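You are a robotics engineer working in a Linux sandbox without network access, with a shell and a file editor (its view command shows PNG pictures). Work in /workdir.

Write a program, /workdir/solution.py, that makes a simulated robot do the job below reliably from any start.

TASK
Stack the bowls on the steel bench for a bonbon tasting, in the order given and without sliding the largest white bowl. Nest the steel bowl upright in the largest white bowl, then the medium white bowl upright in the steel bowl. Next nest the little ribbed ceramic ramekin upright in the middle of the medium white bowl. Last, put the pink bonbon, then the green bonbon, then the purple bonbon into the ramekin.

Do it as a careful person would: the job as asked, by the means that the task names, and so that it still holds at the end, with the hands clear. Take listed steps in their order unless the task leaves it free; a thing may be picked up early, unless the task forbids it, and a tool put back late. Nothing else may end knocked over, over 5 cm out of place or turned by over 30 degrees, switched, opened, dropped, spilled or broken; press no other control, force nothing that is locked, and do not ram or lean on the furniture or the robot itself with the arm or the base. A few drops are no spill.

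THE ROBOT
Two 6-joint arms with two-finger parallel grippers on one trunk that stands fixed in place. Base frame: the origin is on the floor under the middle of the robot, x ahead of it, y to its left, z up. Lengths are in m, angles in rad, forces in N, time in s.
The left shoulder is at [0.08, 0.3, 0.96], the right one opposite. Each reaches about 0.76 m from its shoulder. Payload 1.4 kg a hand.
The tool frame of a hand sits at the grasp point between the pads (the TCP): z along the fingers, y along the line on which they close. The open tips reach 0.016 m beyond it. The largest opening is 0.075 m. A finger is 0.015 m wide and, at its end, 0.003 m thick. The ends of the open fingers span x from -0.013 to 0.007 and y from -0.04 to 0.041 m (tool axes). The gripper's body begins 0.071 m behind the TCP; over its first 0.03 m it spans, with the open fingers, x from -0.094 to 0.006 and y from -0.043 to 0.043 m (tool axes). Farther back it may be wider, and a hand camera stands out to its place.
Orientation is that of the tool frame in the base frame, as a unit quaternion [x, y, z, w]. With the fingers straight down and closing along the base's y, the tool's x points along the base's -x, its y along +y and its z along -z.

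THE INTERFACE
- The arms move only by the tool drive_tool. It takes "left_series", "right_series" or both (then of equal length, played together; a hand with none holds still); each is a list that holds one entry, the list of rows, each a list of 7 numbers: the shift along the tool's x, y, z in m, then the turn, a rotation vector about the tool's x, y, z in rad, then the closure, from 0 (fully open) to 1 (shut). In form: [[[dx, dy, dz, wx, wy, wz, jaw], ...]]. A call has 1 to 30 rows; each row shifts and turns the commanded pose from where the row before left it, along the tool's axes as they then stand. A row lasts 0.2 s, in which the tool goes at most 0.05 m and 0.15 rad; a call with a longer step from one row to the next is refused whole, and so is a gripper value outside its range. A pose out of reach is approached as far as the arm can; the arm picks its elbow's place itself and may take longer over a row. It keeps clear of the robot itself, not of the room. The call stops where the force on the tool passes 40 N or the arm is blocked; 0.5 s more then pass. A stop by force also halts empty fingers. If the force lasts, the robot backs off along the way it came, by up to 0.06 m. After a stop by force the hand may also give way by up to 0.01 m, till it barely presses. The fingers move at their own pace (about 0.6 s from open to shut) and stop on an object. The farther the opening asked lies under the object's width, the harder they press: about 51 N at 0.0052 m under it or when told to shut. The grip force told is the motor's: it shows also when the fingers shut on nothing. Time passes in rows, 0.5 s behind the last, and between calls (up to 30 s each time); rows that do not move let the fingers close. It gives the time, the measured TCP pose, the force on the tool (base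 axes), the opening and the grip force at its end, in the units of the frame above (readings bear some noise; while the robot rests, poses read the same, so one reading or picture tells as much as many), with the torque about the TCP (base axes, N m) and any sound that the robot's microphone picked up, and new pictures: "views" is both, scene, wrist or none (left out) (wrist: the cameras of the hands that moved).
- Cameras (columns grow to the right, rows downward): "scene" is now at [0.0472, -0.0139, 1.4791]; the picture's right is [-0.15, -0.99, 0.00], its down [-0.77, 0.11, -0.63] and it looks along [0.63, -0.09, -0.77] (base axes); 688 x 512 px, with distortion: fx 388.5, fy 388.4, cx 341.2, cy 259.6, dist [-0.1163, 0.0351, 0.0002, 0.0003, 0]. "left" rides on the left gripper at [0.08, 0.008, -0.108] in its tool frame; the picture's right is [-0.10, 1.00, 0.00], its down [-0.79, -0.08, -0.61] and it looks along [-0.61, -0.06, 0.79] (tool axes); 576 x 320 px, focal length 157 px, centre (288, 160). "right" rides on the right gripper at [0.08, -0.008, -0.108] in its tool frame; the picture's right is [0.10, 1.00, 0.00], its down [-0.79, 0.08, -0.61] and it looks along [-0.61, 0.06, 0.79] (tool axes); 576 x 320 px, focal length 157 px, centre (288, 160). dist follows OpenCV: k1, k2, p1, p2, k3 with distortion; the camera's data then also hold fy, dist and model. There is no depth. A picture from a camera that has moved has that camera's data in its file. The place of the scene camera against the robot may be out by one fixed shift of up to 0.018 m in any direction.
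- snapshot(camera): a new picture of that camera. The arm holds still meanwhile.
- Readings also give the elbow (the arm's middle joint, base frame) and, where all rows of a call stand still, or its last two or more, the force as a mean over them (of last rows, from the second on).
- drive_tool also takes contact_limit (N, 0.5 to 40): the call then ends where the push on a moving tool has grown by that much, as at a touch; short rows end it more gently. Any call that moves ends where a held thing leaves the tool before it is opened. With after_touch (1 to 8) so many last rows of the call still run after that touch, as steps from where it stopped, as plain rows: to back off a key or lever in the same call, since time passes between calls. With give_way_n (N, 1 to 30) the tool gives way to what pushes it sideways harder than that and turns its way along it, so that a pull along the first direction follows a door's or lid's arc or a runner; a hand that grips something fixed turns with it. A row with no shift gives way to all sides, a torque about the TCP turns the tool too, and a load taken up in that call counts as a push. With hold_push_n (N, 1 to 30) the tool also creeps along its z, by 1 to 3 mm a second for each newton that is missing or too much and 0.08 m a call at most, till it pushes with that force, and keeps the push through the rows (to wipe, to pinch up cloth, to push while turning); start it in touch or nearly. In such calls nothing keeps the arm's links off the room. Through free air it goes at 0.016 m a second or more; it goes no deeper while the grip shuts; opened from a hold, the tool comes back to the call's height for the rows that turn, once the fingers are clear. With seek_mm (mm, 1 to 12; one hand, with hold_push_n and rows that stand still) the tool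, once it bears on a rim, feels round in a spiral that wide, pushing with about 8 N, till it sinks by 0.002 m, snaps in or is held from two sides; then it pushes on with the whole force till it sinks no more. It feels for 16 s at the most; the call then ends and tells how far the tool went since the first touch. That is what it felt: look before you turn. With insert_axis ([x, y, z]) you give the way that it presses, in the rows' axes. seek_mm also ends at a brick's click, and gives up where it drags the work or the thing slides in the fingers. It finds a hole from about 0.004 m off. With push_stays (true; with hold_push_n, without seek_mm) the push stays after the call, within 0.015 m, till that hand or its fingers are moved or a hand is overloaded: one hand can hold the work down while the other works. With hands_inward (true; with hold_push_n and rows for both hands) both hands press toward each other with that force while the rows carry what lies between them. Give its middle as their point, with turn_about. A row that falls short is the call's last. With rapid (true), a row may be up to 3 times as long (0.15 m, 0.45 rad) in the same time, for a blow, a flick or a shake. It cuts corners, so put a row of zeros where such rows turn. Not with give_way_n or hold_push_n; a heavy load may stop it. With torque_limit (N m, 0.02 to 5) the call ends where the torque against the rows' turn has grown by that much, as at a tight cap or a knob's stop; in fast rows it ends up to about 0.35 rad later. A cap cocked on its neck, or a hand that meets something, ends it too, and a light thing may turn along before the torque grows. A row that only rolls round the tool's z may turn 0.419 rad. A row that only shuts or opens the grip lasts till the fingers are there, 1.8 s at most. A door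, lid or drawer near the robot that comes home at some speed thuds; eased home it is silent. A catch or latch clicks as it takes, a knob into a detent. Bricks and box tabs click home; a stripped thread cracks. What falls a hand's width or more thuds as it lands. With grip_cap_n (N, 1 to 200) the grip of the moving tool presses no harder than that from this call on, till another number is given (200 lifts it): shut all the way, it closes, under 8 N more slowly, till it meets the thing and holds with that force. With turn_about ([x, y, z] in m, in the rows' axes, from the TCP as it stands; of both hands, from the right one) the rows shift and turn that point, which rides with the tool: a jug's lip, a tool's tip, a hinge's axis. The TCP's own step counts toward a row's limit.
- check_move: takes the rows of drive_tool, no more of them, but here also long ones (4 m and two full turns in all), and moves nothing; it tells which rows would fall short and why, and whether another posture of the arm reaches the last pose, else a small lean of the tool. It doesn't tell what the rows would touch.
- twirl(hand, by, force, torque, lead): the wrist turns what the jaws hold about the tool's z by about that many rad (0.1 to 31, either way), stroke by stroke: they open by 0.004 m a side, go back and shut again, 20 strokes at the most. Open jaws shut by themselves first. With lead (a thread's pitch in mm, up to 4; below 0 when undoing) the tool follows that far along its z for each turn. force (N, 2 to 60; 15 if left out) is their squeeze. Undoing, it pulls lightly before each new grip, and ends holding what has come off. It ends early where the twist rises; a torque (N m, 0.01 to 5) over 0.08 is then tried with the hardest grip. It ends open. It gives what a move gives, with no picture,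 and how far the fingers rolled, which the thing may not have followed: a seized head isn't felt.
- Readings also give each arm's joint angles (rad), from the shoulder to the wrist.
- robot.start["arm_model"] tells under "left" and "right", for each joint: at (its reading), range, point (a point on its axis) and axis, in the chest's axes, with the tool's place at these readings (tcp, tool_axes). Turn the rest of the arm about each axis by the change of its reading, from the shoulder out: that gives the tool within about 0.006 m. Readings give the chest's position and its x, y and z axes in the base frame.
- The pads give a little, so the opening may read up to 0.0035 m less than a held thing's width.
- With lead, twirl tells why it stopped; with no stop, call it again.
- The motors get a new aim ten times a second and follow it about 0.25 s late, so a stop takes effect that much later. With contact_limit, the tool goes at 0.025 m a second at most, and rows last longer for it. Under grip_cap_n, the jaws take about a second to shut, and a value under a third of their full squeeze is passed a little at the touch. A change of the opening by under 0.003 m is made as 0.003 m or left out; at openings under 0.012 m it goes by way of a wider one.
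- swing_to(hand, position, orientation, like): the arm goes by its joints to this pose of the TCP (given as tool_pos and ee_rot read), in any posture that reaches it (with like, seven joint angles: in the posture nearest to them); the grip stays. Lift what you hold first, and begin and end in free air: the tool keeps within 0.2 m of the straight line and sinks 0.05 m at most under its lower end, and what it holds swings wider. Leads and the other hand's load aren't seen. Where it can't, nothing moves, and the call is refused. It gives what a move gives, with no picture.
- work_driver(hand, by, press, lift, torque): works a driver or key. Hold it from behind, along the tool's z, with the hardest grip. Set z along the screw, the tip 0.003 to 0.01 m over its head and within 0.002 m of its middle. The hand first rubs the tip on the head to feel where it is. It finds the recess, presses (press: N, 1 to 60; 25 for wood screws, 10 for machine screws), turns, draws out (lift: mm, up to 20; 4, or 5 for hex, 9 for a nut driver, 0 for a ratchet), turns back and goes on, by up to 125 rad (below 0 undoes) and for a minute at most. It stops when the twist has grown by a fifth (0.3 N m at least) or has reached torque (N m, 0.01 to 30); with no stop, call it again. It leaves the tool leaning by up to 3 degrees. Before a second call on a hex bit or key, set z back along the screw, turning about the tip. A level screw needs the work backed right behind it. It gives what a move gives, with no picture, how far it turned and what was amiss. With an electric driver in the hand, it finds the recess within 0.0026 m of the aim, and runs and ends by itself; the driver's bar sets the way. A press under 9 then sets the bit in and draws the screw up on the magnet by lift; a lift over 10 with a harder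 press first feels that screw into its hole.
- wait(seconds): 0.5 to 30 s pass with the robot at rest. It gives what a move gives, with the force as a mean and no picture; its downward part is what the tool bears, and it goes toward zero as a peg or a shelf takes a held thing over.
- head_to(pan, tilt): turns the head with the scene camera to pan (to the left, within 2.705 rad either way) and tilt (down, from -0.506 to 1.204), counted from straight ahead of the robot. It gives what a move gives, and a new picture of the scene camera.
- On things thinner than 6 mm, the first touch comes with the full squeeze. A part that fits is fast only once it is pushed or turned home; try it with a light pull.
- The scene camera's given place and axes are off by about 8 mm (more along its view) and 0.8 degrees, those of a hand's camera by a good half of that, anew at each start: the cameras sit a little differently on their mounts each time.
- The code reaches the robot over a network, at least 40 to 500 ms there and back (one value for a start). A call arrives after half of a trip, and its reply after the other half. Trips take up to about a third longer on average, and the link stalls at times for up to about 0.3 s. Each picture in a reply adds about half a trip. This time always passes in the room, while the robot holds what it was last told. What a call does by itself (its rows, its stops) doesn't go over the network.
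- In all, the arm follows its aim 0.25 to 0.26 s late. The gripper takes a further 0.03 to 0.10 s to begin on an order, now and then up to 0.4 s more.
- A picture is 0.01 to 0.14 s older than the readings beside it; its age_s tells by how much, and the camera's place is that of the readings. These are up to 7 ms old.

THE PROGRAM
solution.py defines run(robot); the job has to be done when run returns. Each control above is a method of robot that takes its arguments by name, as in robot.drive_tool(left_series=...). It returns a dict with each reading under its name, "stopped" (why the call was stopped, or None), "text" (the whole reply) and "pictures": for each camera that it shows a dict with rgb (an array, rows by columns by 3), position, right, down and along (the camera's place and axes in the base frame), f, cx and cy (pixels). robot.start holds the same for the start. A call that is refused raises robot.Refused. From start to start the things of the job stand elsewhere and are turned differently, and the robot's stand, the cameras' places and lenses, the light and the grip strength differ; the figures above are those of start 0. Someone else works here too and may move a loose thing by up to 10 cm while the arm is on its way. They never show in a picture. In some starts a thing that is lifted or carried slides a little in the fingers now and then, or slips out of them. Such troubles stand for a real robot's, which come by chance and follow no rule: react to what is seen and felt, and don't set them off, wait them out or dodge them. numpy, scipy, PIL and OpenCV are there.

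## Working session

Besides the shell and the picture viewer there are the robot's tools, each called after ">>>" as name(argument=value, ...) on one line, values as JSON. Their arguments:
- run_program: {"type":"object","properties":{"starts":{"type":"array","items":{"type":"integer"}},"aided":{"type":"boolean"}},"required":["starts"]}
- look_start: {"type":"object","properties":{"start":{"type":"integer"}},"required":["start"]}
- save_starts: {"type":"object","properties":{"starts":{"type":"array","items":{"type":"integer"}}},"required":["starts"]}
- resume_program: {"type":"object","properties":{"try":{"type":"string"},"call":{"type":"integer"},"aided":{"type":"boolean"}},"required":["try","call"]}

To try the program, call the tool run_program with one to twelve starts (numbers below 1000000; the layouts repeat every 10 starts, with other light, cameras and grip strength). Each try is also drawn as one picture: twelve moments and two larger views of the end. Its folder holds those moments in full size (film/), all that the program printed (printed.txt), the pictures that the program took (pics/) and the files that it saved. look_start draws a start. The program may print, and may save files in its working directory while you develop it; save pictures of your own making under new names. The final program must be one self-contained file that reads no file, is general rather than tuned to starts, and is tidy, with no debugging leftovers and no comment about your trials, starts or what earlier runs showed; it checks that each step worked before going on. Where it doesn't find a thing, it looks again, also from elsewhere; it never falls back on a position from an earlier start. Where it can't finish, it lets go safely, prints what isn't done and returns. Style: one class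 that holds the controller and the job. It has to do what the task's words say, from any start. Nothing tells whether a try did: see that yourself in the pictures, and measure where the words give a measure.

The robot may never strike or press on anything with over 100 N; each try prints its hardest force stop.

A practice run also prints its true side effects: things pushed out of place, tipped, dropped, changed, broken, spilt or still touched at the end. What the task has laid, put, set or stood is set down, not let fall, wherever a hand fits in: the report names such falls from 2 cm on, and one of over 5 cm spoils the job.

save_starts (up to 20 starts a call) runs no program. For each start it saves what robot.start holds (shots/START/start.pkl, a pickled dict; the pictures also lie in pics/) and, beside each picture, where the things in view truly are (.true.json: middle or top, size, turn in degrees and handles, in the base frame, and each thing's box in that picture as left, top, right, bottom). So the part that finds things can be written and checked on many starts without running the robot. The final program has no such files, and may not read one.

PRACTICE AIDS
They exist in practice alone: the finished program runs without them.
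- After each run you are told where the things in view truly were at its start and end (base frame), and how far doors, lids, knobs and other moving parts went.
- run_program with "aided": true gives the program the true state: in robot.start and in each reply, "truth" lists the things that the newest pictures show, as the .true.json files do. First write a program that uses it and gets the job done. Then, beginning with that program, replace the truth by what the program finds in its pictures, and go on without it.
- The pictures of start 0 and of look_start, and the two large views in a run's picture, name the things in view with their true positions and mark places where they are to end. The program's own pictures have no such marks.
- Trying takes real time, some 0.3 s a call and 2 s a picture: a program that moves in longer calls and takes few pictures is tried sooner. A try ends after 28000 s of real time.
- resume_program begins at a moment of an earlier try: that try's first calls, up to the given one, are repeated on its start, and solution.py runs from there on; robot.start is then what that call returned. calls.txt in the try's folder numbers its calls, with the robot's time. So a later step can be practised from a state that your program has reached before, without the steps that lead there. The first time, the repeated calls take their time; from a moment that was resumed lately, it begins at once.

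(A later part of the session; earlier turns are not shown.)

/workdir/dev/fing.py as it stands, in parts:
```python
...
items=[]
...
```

View /tmp/a.png

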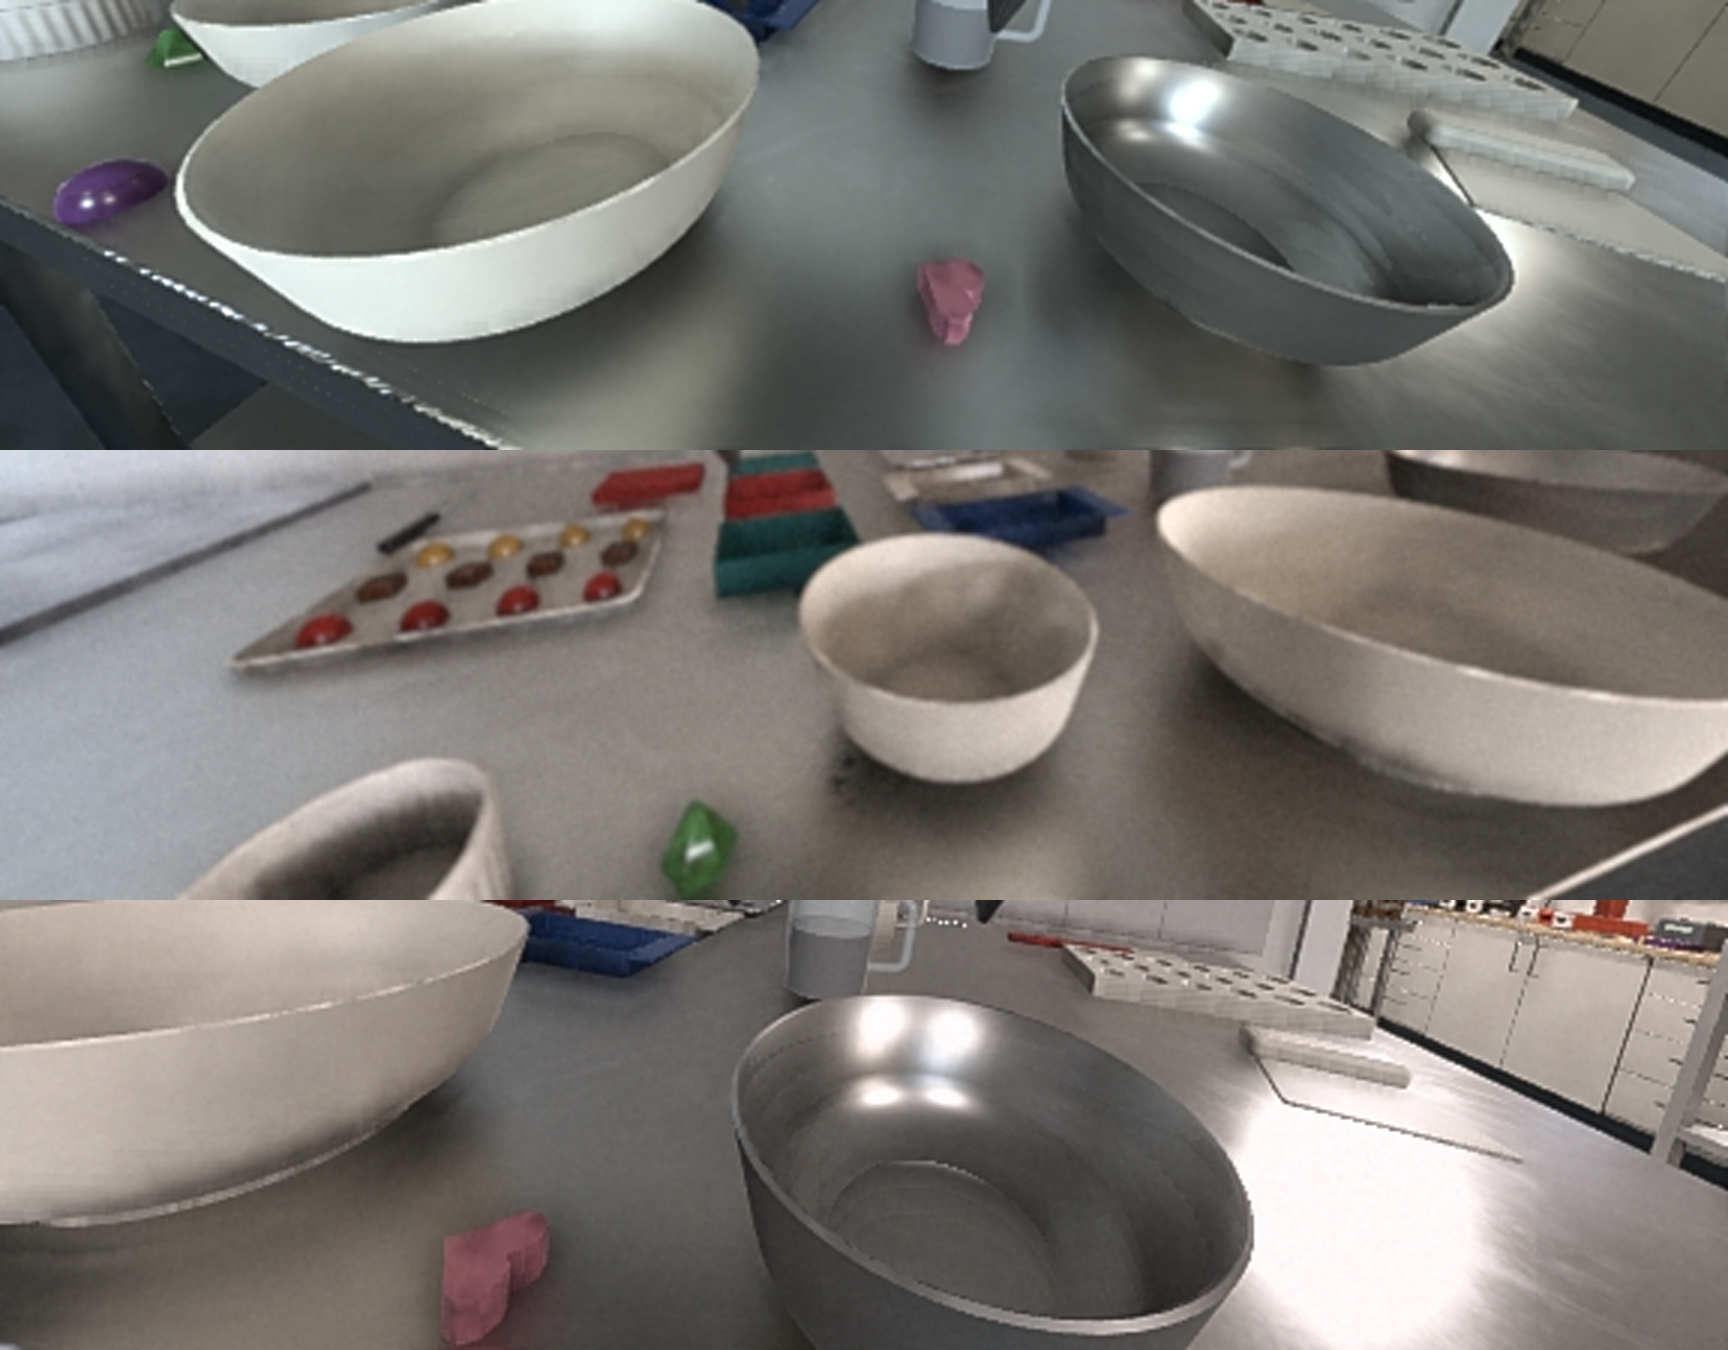

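```bash
cd /workdir; ls; ls dev runs; cat dev/kin.py
```

```text
dev
pics
runs
shots
solution.py
start0
dev:
an1.py
an2.py
fing.py
kin.py
prof.py
prof2.py
prof3.py
prof4.py
res4.pkl
rim.py
study.py
vis.py

runs:
002_start0
003_start3
004_start3
import numpy as np
from scipy.spatial.transform import Rotation as Rot
def unit(v): 
    v=np.asarray(v,float); return v/np.linalg.norm(v,axis=-1,keepdims=True)
def fk_model(m,q,chest=(0,0,0.96)):
    R=np.eye(3);t=np.zeros(3);pts=[];axs=[]
    for a,p,ax,qq in zip(m['at'],m['point'],m['axis'],q):
        ax=np.array(ax,float);p=np.array(p,float)
        pts.append(R@p+t+chest);axs.append(R@ax)
        if np.linalg.norm(ax)<.5: continue
        Ri=Rot.from_rotvec(unit(ax)*(qq-a)).as_matrix()
        t=t+R@(p-Ri@p);R=R@Ri
    return R@np.array(m['tcp'])+t+chest, R@np.array(m['tool_axes']).T, np.array(pts), np.array(axs)
if __name__=='__main__':
    import pickle
    np.set_printoptions(precision=4,suppress=True)
    for i in (0,4,7):
        s=pickle.load(open(f'../shots/{i}/start.pkl','rb'))
        for h in ('left','right'):
            m=s['arm_model'][h]
            p,R,pts,axs=fk_model(m,[0,0,0,0,0,np.pi/2,0])
            print(i,h,'tcp',p);print(R.T);print(np.hstack([pts,axs]))
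            break
    m=s['arm_model']['right']
    p,R,pts,axs=fk_model(m,[0,0,0,0,0,np.pi/2,0]);print(p,R.T,np.hstack([pts,axs]),sep='\n')

L1=0.264;L2=np.hypot(.06,.2451);EO=np.arctan2(.06,.2451);L3=.074;TIP=np.array([.044,0,.1663])
LIM=np.array([[-2.58,3.02],[-1.536,2.059],[.035,3.054],[-1.536,1.536],[.035,3.107],[-2.059,2.059]])
def ik(h,p,R):
    s=1 if h=='left' else -1
    p=np.asarray(p,float)
    W=p-R@TIP-np.array([.06,.3*s,.96])
    psi=np.arctan2(W[...,1],W[...,0]);c,sn=np.cos(psi)[...,None],np.sin(psi)[...,None]
    M0=c*R[...,0,:]+sn*R[...,1,:];M1=-sn*R[...,0,:]+c*R[...,1,:];M2=R[...,2,:]
    b=np.arcsin(np.clip(-M1[...,2],-1,1));a=np.arctan2(M0[...,2],M2[...,2]);a=np.where(a<-1,a+2*np.pi,a);cc=np.arctan2(M1[...,0],M1[...,1])
    r=np.hypot(W[...,0],W[...,1])-L3*np.sin(a)-.02;z=W[...,2]-L3*np.cos(a)
    ce=(r*r+z*z-L1*L1-L2*L2)/(2*L1*L2)
    e=np.arccos(np.clip(ce,-1,1));e=np.where(ce>1,-(ce-1)*5,e)
    q2=np.arctan2(r,z)-np.arctan2(L2*np.sin(e),L1+L2*np.cos(e));q4=e+EO
    return np.stack([-s*psi,q2,q4,a-q2-q4,np.pi/2-s*b,-s*cc],-1)
def fk(h,q):
    s=1 if h=='left' else -1
    Rz=Rot.from_euler('z',-s*q[0]).as_matrix();a=q[1]+q[2]+q[3];f=q[1]+q[2]-EO
    r=.02+L1*np.sin(q[1])+L2*np.sin(f)+L3*np.sin(a);z=L1*np.cos(q[1])+L2*np.cos(f)+L3*np.cos(a)
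    R=Rz@Rot.from_euler('YXZ',[a,-s*(q[4]-np.pi/2),-s*q[5]]).as_matrix()
    return np.array([.06,.3*s,.96])+Rz@[r,0,z]+R@TIP,R
```

```bash
cd /workdir; cat dev/vis.py; cat dev/study.py; cat solution.py
```

```text
import numpy as np, cv2
from scipy.spatial.transform import Rotation as Rot
from scipy.ndimage import gaussian_filter1d, maximum_filter1d
def unit(v):
    v=np.asarray(v,float); return v/np.maximum(np.linalg.norm(v,axis=-1,keepdims=True),1e-12)
def rot(w): return cv2.Rodrigues(np.asarray(w,float))[0]
class View:
    def __init__(s,pic):
        s.rgb=pic['rgb'];s.pos=np.array(pic['position'],float)
        u,_,vt=np.linalg.svd(np.array([pic['right'],pic['down'],pic['along']],float).T);s.R=u@vt
        s.f=np.array([pic['f'],pic.get('fy',pic['f'])]);s.c=np.array([pic['cx'],pic['cy']]);s.k=np.array(pic.get('dist',np.zeros(5)),float)
        g=np.sqrt(s.rgb.astype(np.float32)+8)*16
        g=cv2.GaussianBlur(g,(0,0),.7)
        s.gx=cv2.Sobel(g,-1,1,0,ksize=3)/8;s.gy=cv2.Sobel(g,-1,0,1,ksize=3)/8
        s.h,s.w=g.shape[:2]
    def pix(s,P):
        z=np.maximum(P[...,2:],1e-3);x=P[...,:2]/z
        if s.k.any():
            r2=np.minimum((x*x).sum(-1,keepdims=True),3);x=x*(1+s.k[0]*r2+s.k[1]*r2*r2)
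        return x*s.f+s.c
def outline(prof,eye,step=.005,zmin=.008):
    """prof: (r,z) from rim down. eye in bowl frame. returns points, tangents, is-rim flags"""
    prof=np.asarray(prof);rho=np.hypot(*eye[:2]);t0=np.arctan2(eye[1],eye[0])
    d=prof[:-1]-prof[1:]
    k=(prof[:-1,0]+d[:,0]/d[:,1]*(eye[2]-prof[:-1,1]))/max(rho,1e-6)
    beta=np.arccos(np.clip(k,-1,1))
    pts=[]
    top=np.pi if eye[2]>prof[0,1]+.003 else beta[0]
    n=max(int(2*top*prof[0,0]/step),3);th=(np.arange(n)+.5)/n*2*top-top
    def P(th,r,z): return np.stack([r*np.cos(th+t0),r*np.sin(th+t0),z+0*th],-1)
    rim=P(th,prof[0,0],prof[0,1]);rt=P(th+1e-3,prof[0,0],prof[0,1])-rim
    poly=[]
    for i,b in enumerate(beta):
        if b<=0:
            poly.append((0,*prof[i]));break
        poly+= [(b,*prof[i]),(b,*prof[i+1])]
    else: poly.append((0,*prof[-1]))
    poly=np.array(poly);A=[rim];T=[rt];F=[np.abs(th)]
    if len(poly)>1:
        L=np.r_[0,np.cumsum(np.hypot(np.diff(poly[:,0])*poly[1:,1],np.hypot(np.diff(poly[:,1]),np.diff(poly[:,2]))))]
        u=np.arange(step/2,L[-1],step)
        for sg in (1,-1):
            a=[np.interp(u,L,poly[:,j]) for j in range(3)];b=[np.interp(u+1e-4,L,poly[:,j]) for j in range(3)]
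            p=P(sg*a[0],a[1],a[2]);t=P(sg*b[0],b[1],b[2])-p;ok=p[:,2]>zmin
            A.append(p[ok]);T.append(t[ok]);F.append(-np.ones(ok.sum()))
    return np.vstack(A),unit(np.vstack(T)),np.concatenate(F)
def inside(prof,P):
    prof=np.asarray(prof)
    return (P[...,2]<prof[0,1])&(P[...,2]>0)&(np.hypot(P[...,0],P[...,1])<np.interp(P[...,2],prof[::-1,1],prof[::-1,0]))
def scan(v,uv,n,w):
    k=np.arange(-w,w+.01,.5);m=(uv[:,None]+k[None,:,None]*n[:,None]).astype(np.float32)
    gx=cv2.remap(v.gx,m[...,0],m[...,1],cv2.INTER_CUBIC);gy=cv2.remap(v.gy,m[...,0],m[...,1],cv2.INTER_CUBIC)
    gn=np.sqrt(((gx*n[:,None,None,0]+gy*n[:,None,None,1])**2).mean(-1));gt=np.sqrt(((gx*n[:,None,None,1]-gy*n[:,None,None,0])**2).mean(-1))
    return k,np.maximum(gn-1.5*gt,0),gn
import numpy as np
from kin import *
np.set_printoptions(precision=3,suppress=True,linewidth=200)
PROF={'large':[[100,86],[90,43],[84.6,30],[73.5,17],[55,5],[55,0]],'steel':[[85,76],[76,38],[71.6,26.6],[62,15],[46,5],[46,0]],'medium':[[75,71],[67.5,35.5],[63.6,25],[54.6,14],[40,5],[40,0]],'ramekin':[[45,46],[44,20],[43,0]]}
PROF={k:np.array(v)/1e3 for k,v in PROF.items()}
def hand(open_,s):
    P=[];h=open_/2
    for z in (.016,.008,0,-.008,-.016,-.025,-.035,-.045,-.057,-.069):
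        t=.003+(.016-z)*.21;top=np.interp(-z,[-.016,.035,.055,.07],[-.013,-.05,-.085,-.09])
        for x in (.007,(top+.007)/2,top):
            for y in (h,h+t,-h,-h-t): P.append((x,y,z,0))
    for z in (-.075,-.1):
        for x in (.006,-.044,-.094):
            for y in np.linspace(-.043,.043,5): P.append((x,y,z,0))
    for z in (-.11,-.14,-.17): P.append((-.044,0,z,.03))
    for u in np.linspace(0,.85,7): P.append((*(np.array([-.015,0,-.125])*(1-u)+u*np.array([.087,.009*s,-.117])),.006))
    P.append((.087,.009*s,-.117,.02))
    return np.array(P)
def shell(P,name,c):
    pr=np.vstack([PROF[name],[0,0]]);q=np.stack([np.hypot(P[...,0]-c[0],P[...,1]-c[1]),P[...,2]-c[2]],-1)
    a=pr[:-1]-[.002,0];d=pr[1:]-pr[:-1];u=np.clip(((q[...,None,:]-a)*d).sum(-1)/(d*d).sum(-1),0,1)
    return np.linalg.norm(q[...,None,:]-a-u[...,None]*d,axis=-1).min(-1)-.002
def grasp(name,c,phi,psi,sg,depth):
    pr=PROF[name];al=np.arctan2(*(pr[0]-pr[1]))
    er=np.stack([np.cos(phi),np.sin(phi),0*phi],-1);t=np.stack([-np.sin(phi),np.cos(phi),0*phi],-1);ez=np.array([0,0,1.])
    n=np.cos(al)*er-np.sin(al)*ez;d=-np.sin(al)*er-np.cos(al)*ez
    z=np.cos(psi)[...,None]*d+np.sin(psi)[...,None]*t;y=sg[...,None]*n;x=np.cross(y,z)
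    return c+er*(pr[0,0]-.002)+ez*pr[0,1]+depth*d,np.stack([x,y,z],-1)
phi,psi,sg=[a.ravel() for a in np.meshgrid(np.radians(np.arange(0,360,3)),np.radians(np.arange(-75,76,2.5)),[1.,-1.])]
def ok(q,m=.08): return (q[:,2]>EO+.35)&(q>LIM[:,0]+m).all(1)&(q<LIM[:,1]-m).all(1)
if __name__=='__main__':
  for name,base,others,depth in (('steel',.008,[('large',0)],.002),('medium',.013,[('large',0),('steel',.008)],.002),('ramekin',.025,[('large',0),('steel',.008),('medium',.013)],.004)):
    for D in (.58,.62,.66,.68,.70,.72,.74,.76):
        c=np.array([.06+D,.3,.9]);p,R=grasp(name,c+[0,0,base],phi,psi,sg,depth)
        back={'steel':.035,'medium':.04,'ramekin':.025}[name]
        f=ok(ik('left',p,R));f2=f&ok(ik('left',p+[-back,0,.096-base],R),.03)
        H=hand(.012,1);H=H[H[:,2]<-.01] if name!='ramekin' else H
        if name!='ramekin': H=H[H[:,2]<-.03]
        out=f'{name} D={D}'
        for ff in (f,f2):
            i=np.where(ff)[0]
            if not len(i): out+=' | none';continue
            W=p[i,None]+np.einsum('nij,kj->nki',R[i],H[:,:3])
            cl=np.min([(shell(W,o,c+[0,0,b])-H[:,3]).min(1) for o,b in others],0);cb=(W[...,2]-H[:,3]-.9-base).min(1)
            good=(cl>.002)&(cb>.005)
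            if not good.any(): out+=' | collide %.3f'%cl.max();continue
            j=i[good][np.argmin(np.abs(psi[i][good]))];k=np.where(i==j)[0][0]
            out+=f' | psi {np.degrees(psi[j]):5.1f} (max {np.degrees(np.abs(psi[i][good]).max()):.0f}) phi {np.degrees(phi[j]):3.0f} roll {np.degrees(ik("left",p[j],R[j])[5]):4.0f} cl {cl[k]:.3f}'
        print(out)
import numpy as np, pickle, time
from scipy.spatial.transform import Rotation as Rot
np.set_printoptions(precision=4,suppress=True,linewidth=200)
def ori(az,pitch,roll=0):
    return (Rot.from_euler('z',az,degrees=True)*Rot.from_euler('y',180-pitch,degrees=True)*Rot.from_euler('z',roll,degrees=True))
def run(robot):
    log=[];cmd={}
    rng=np.random.default_rng(0)
    def rec(tag,r,h=None):
        log.append((tag,h,(cmd[h][0].copy(),cmd[h][1].as_matrix()) if h else None,r))
        if h and any('reach' in k for k in r): print(tag,h,r['time'],r['stopped'],'err',np.array(r[h+'_tool_pos'])-cmd[h][0],np.degrees((Rot.from_quat(r[h+'_ee_rot'])*cmd[h][1].inv()).as_rotvec()).round(1),r[h+'_ft_force'],[k for k in r if 'reach' in k])
        return r
    def goto(tag,h,p,R,jaw=0,views='none'):
        p0,R0=cmd[h]
        w=(R0.inv()*R).as_rotvec();d=np.array(p)-p0
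        n=int(max(np.linalg.norm(w)/.14,np.linalg.norm(d)/.03))+1
        rows=[]
        for i in range(n):
            Ri=R0*Rot.from_rotvec(w*i/n)
            rows.append([float(x) for x in [*Ri.inv().apply(d/n),*(w/n),jaw]])
        cmd[h]=(np.array(p,float),R)
        return rec(tag,robot.drive_tool(views=views,**{h+'_series':[rows]}),h)
    def swing(tag,h,p,R):
        cmd[h]=(np.array(p,float),R)
        return rec(tag,robot.swing_to(hand=h,position=list(map(float,p)),orientation=R.as_quat().tolist()),h)
    rec('start',robot.start)
    up=[[0,0,-.04,0,0,0,0]]*2
    robot.drive_tool(left_series=[up],right_series=[up],views='none')
    swing('park','left',[.25,.55,1.1],ori(45,30))
    swing('park','right',[.25,-.55,1.1],ori(-45,30))
    rec('head',robot.head_to(pan=0,tilt=.75))
    for h,s in (('left',1),('right',-1)):
        def look(tag,p,pitch,roll,daz=0):
            p=np.array(p)*[1,s,1];az=np.degrees(np.arctan2(p[1]-.3*s,p[0]-.06))+daz*s
            goto('m',h,p,ori(az,pitch,roll*s))
            r=robot.wait(seconds=.5);r['pictures']=robot.snapshot(camera=h)['pictures'];rec(tag,r,h)
        P=[.5,.22,1.08]
        for roll in (0,-15,-30,-45,-60,-30,0,20,40,0): look(f'roll{roll}',P,35,roll)
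        for pitch in (28,42,50,35): look(f'pitch{pitch}',P,pitch,0)
        for x in (.44,.47,.53,.56): look(f'x{x}',[x,.22,1.08],38,0)
        for y in (.1,.16,.28,.34): look(f'y{y}',[.5,y,1.08],35,0)
        for z in (1.02,1.05,1.12): look(f'z{z}',[.48,.22,z],35,0)
        for d in (-20,20): look(f'daz{d}',P,38,0,d)
        look('again',P,35,0)
        goto('park',h,[.25,.55*s,1.1],ori(45*s,30))
    pickle.dump(log,open('log.pkl','wb'))
```

View /workdir/start0/pics/000_scene.png

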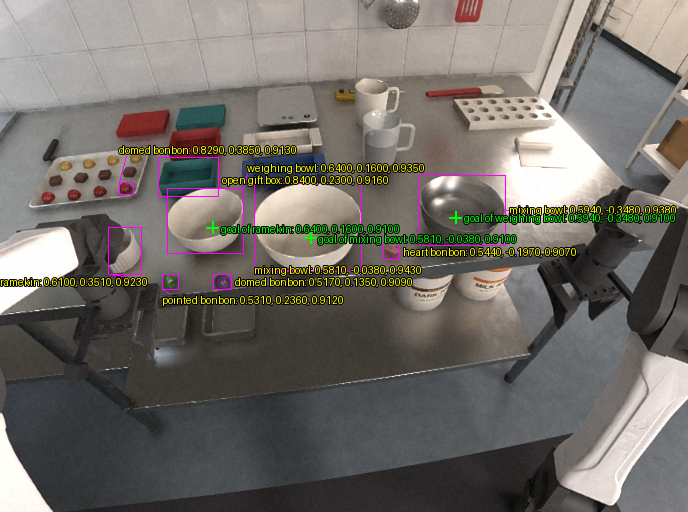

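```bash
cd /workdir/dev; cat > chk.py <<'E'
import pickle,json,glob,numpy as np,cv2
from scipy.spatial.transform import Rotation as Rot
np.set_printoptions(precision=4,suppress=True,linewidth=200)
M={'left':[],'right':[]};sz={}
for i in range(40):
    s=pickle.load(open(f'../shots/{i}/start.pkl','rb'))
    for h in M:
        p=s['pictures'][h];R=Rot.from_quat(s[h+'_ee_rot']).as_matrix()
        C=np.array([p['right'],p['down'],p['along']]).T
        M[h].append(np.r_[R.T@(np.array(p['position'])-s[h+'_tool_pos']),Rot.from_matrix(R.T@C).as_rotvec(),p['f'],p['cx'],p['cy']])
    t=json.load(open(glob.glob(f'../shots/{i}/pics/*scene*.true.json')[0]))
    if i==0: print(type(t), (t if isinstance(t,list) else t.get('things',t))[0]); print({k:v for k,v in s['pictures']['left'].items() if k!='rgb'})
    for o in (t if isinstance(t,list) else t['things']): sz.setdefault(o['name'],set()).add(tuple(o['size']))
for h in M: print(h,np.mean(M[h],0),'\n',np.std(M[h],0))
for k,v in sz.items(): print(k,sorted(v)[:4],len(v))
log=pickle.load(open('../runs/004_start3/log.pkl','rb'))
ims=[]
for h in M:
    P=np.array([r['pictures'][h]['rgb'] for t,hh,c,r in log if hh==h and h in r.get('pictures',{})])
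    a=np.percentile(P,60,axis=0).astype(np.uint8);ims.append(cv2.resize(a[110:320,130:450],None,fx=2.4,fy=2.4,interpolation=cv2.INTER_CUBIC))
cv2.imwrite('/tmp/a.png',np.hstack(ims)[...,::-1])
E
OMP_NUM_THREADS=1 python chk.py; cat fing.py | head -60
```

```text
<class 'dict'> {'name': 'mixing bowl', 'centre': [0.594, -0.348, 0.938], 'size': [0.17, 0.166, 0.076], 'yaw': 139.0, 'tilt': 0, 'foot_top_z': [0.9, 0.976], 'box': [419, 175, 505, 245]}
{'position': array([0.3166, 0.3068, 0.9923]), 'right': array([0.1067, 0.9943, 0.0051]), 'down': array([ 0.7867, -0.0876,  0.6111]), 'along': array([ 0.608 , -0.0612, -0.7915]), 'f': 157.4, 'cx': 288.0, 'cy': 160.0, 'age_s': 0.036}
left [  0.0798   0.0079  -0.107   -0.4963  -0.548    1.6018 157.4    288.     160.    ] 
 [0.001  0.0008 0.0007 0.0014 0.0015 0.0009 0.     0.     0.    ]
right [  0.0798  -0.0079  -0.1086  -0.5335  -0.4838   1.4155 157.4    288.     160.    ] 
 [0.0004 0.0002 0.0004 0.0015 0.0011 0.0012 0.     0.     0.    ]
mixing bowl [(0.17, 0.166, 0.076), (0.2, 0.195, 0.086)] 2
weighing bowl [(0.15, 0.146, 0.071)] 1
ramekin [(0.09, 0.088, 0.046)] 1
heart bonbon [(0.032, 0.029, 0.015)] 1
pointed bonbon [(0.031, 0.031, 0.024)] 1
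domed bonbon [(0.031, 0.031, 0.019)] 1
round bonbon [(0.027, 0.027, 0.02)] 1
open gift box [(0.125, 0.09, 0.032)] 1
import os;os.environ['OMP_NUM_THREADS']='1';os.environ['OPENBLAS_NUM_THREADS']='1'
import pickle,numpy as np,cv2
from vis import *
from scipy.optimize import least_squares
np.set_printoptions(precision=1,suppress=True,linewidth=200)
def cam(h):
    s=1 if h=='left' else -1
    a=unit([-.609,-.06*s,.791]);r=unit([-.099*s,.995,0]);r=unit(r-a*(r@a));return np.c_[r,np.cross(a,r),a],np.array([.08,.008*s,-.108])
# nominal mount from data
items=[]
for i in range(40):
    s=pickle.load(open(f'../shots/{i}/start.pkl','rb'))
    for h in ('left','right'):
        v=View(s['pictures'][h]);Rt=Rot.from_quat(s[h+'_ee_rot']).as_matrix()
        items.append([h,v,Rt.T@v.R,Rt.T@(v.pos-s[h+'_tool_pos']),np.zeros(6)])
for h in('left','right'): print(h,np.mean([a[3] for a in items if a[0]==h],0)*1e3,np.std([a[3] for a in items if a[0]==h],0)*1e3)
def back(X,Y,axis,val):
    R,e=cam('left');d=R@np.array([(150+(X+.5)/4-.5-288)/157.4,(120+(Y+.5)/4-.5-2.5-160)/157.4,1]);return e+d*(val-e[axis])/d[axis]
O=np.array([back(X,Y,0,.006) for X,Y in[(730,95),(785,165),(880,240),(975,317),(1075,468)]]);I=np.array([back(X,Y,1,.0375) for X,Y in[(718,120),(735,270),(763,432)]])
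print(O*1e3,I*1e3)
def model(O,I):
    P=[];T=[];W=[]
    n=len(O)+len(I)
    for L,o in((O,0),(I,len(O))):
        for j in range(len(L)-1):
            for u in np.linspace(.12,.88,6):
                w=np.zeros(n);w[o+j]=1-u;w[o+j+1]=u;W.append(w);T.append(unit(L[j+1]-L[j]))
    W=np.array(W);return W,np.array(T)
def proj(a,x,P): return a[1].pix((P-a[3]-x[:3])@(rot(x[3:])@a[2]))
rng=np.random.default_rng(0)
sig=np.array([.003]*3+[.005]*3)
for it in range(6):
    W,T=model(O,I);V=np.vstack([O,I]);P=W@V;P=np.vstack([P,P*[1,-1,1]]);T=np.vstack([T,T*[1,-1,1]]);H=0;g=0;rms=[]
    for a in items:
        x=a[4];uv=proj(a,x,P);t=unit(proj(a,x,P+T*1e-3)-uv);n=np.c_[t[:,1],-t[:,0]]
        J=np.stack([((proj(a,x+d*1e-5,P)-uv)*n).sum(1)/1e-5 for d in np.eye(6)],1)
        if it==0:
            k,S,_=scan(a[1],uv,n,12);S=gaussian_filter1d(S/(S+4),2,axis=1);D=rng.normal(size=(20000,6))*sig*[1,1,1,0,0,0]
            sc=S[np.arange(len(J)),np.clip(np.rint((D@J.T+12)*2).astype(int),0,len(k)-1)].sum(1)-.5*((D/sig)**2).sum(1);a[4]=D[np.argmax(sc)];continue
        k,S,G=scan(a[1],uv,n,3);j=np.argmax((S*np.exp(-(k/2.5)**2))[:,1:-1],1)+1;i=np.arange(len(j));A,B,Cc=G[i,j-1],G[i,j],G[i,j+1]
        d=k[j]+.25*np.clip((A-Cc)/np.minimum(A-2*B+Cc,-1e-6),-2,2);w=S[i,j]/(S[i,j]+4)/(1+(d/.8)**2)/.5**2;rms.append(np.median(np.abs(d)))
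        K=[]
        for m in range(len(V)):
            for ax in range(3):
                dV=np.zeros_like(V);dV[m,ax]=1e-5;dP=W@dV;K.append(((proj(a,x,P+np.vstack([dP,dP*[1,-1,1]]))-uv)*n).sum(1)/1e-5)
        K=np.array(K).T;A=J.T@(J*w[:,None])+np.diag(1/sig**2);b=J.T@(w*d)-x/sig**2;B=J.T@(K*w[:,None])
        a[4]=x+np.linalg.solve(A,b);H=H+K.T@(K*w[:,None])-B.T@np.linalg.solve(A,B);g=g+K.T@(w*d)-B.T@np.linalg.solve(A,b)
    if it:
        pr=np.array([[.0001,.001,.0001]]*len(O)+[[.001,.00001,.0001]]*len(I)).ravel()
        V=V+np.linalg.solve(H+np.diag(1/pr**2),g).reshape(-1,3);O,I=V[:len(O)],V[len(O):];print('med',np.mean(rms),np.max(rms))
print(O*1e3,I*1e3,sep='\n')
X=np.array([a[4] for a in items]);print('mean',X.mean(0)*1e3,'std',X.std(0)*1e3,'max',np.abs(X).max(0)*1e3);print(X[6]*1e3,X[7]*1e3)
```

View /tmp/a.png

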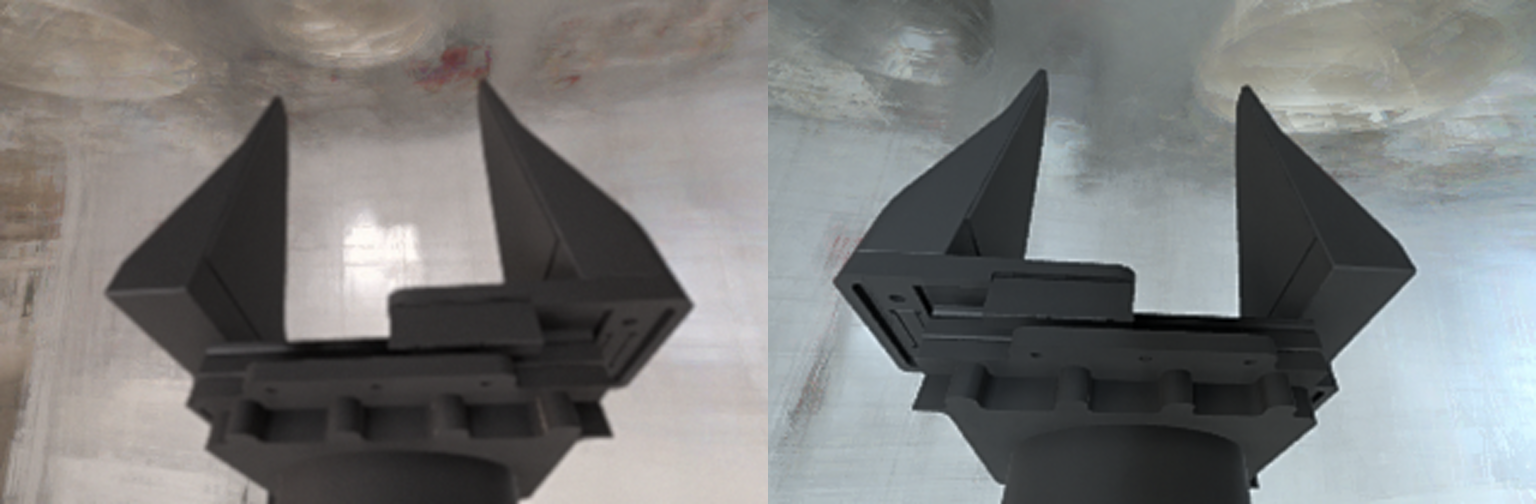

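```bash
cd /workdir/dev; cat > col.py <<'E'
import pickle,json,glob,numpy as np,cv2
np.set_printoptions(precision=2,suppress=True,linewidth=200)
rows={};st={}
for i in range(40):
    s=pickle.load(open(f'../shots/{i}/start.pkl','rb'));im=s['pictures']['scene']['rgb'].astype(np.float32)
    t=json.load(open(glob.glob(f'../shots/{i}/pics/*scene*.true.json')[0]))['things']
    g=im.mean(-1);m=(g>np.percentile(g,55))&(im.max(-1)<250);w=np.median(im[m]/g[m][:,None],0);b=im/w
    for o in t:
        if 'bonbon' in o['name'] and o['centre'][0]<.7:
            x0,y0,x1,y1=o['box'];cx,cy=(x0+x1)//2,(y0+y1)//2
            c=b[cy-12:cy+12,cx-12:cx+12]
            if c.shape[:2]!=(24,24): continue
            rows.setdefault(o['name'],[]).append(cv2.resize(np.clip(c,0,255).astype(np.uint8),(72,72),interpolation=cv2.INTER_NEAREST))
            hsv=cv2.cvtColor(cv2.GaussianBlur(c,(0,0),.8)/255,cv2.COLOR_RGB2HSV)[9:15,9:15].reshape(-1,3)
            st.setdefault(o['name'],[]).append(np.median(hsv,0))
out=[]
for k,v in rows.items():
    a=np.array(st[k]);print(k,len(v),np.percentile(a,[0,10,50,90,100],axis=0).T.tolist() and np.percentile(a,[0,10,50,90,100],axis=0).T)
    v=(v+[np.zeros((72,72,3),np.uint8)]*40)[:40];out+=[np.hstack(v[:20]),np.hstack(v[20:])]
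cv2.imwrite('/tmp/a.png',np.vstack(out)[...,::-1])
E
OMP_NUM_THREADS=1 python col.py
```

```text
Traceback (most recent call last):
  File "/workdir/dev/col.py", line 10, in <module>
    x0,y0,x1,y1=o['box'];cx,cy=(x0+x1)//2,(y0+y1)//2
                ~^^^^^^^
KeyError: 'box'
```

View /tmp/a.png

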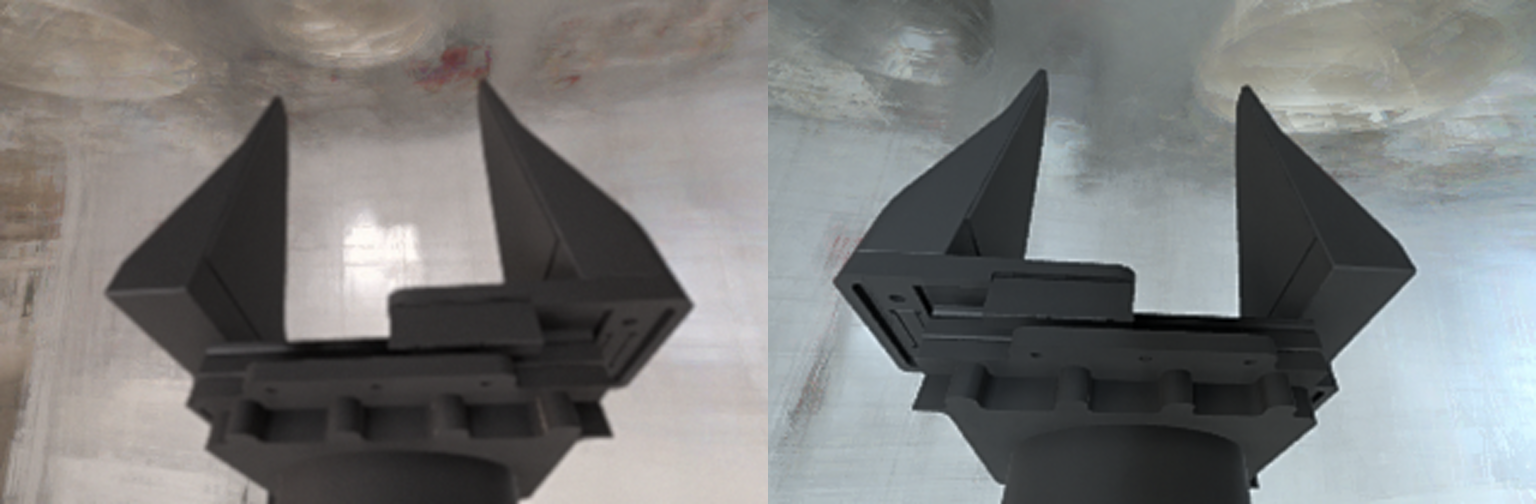

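```bash
cd /workdir/dev; sed -i "s/if 'bonbon' in o\['name'\] and/if 'box' in o and 'bonbon' in o['name'] and/" col.py; OMP_NUM_THREADS=1 python col.py
```

```text
heart bonbon 36 [[345.02 345.81 349.1  352.67 355.31]
 [  0.31   0.32   0.34   0.36   0.37]
 [  0.34   0.39   0.46   0.56   0.68]]
pointed bonbon 37 [[ 99.57 103.04 109.4  115.74 120.32]
 [  0.18   0.27   0.34   0.38   0.42]
 [  0.22   0.27   0.4    0.53   0.68]]
domed bonbon 40 [[276.04 277.34 280.88 285.74 294.43]
 [  0.36   0.38   0.4    0.42   0.43]
 [  0.28   0.29   0.38   0.46   0.53]]
round bonbon 1 [[36.93 36.93 36.93 36.93 36.93]
 [ 0.14  0.14  0.14  0.14  0.14]
 [ 0.52  0.52  0.52  0.52  0.52]]
```

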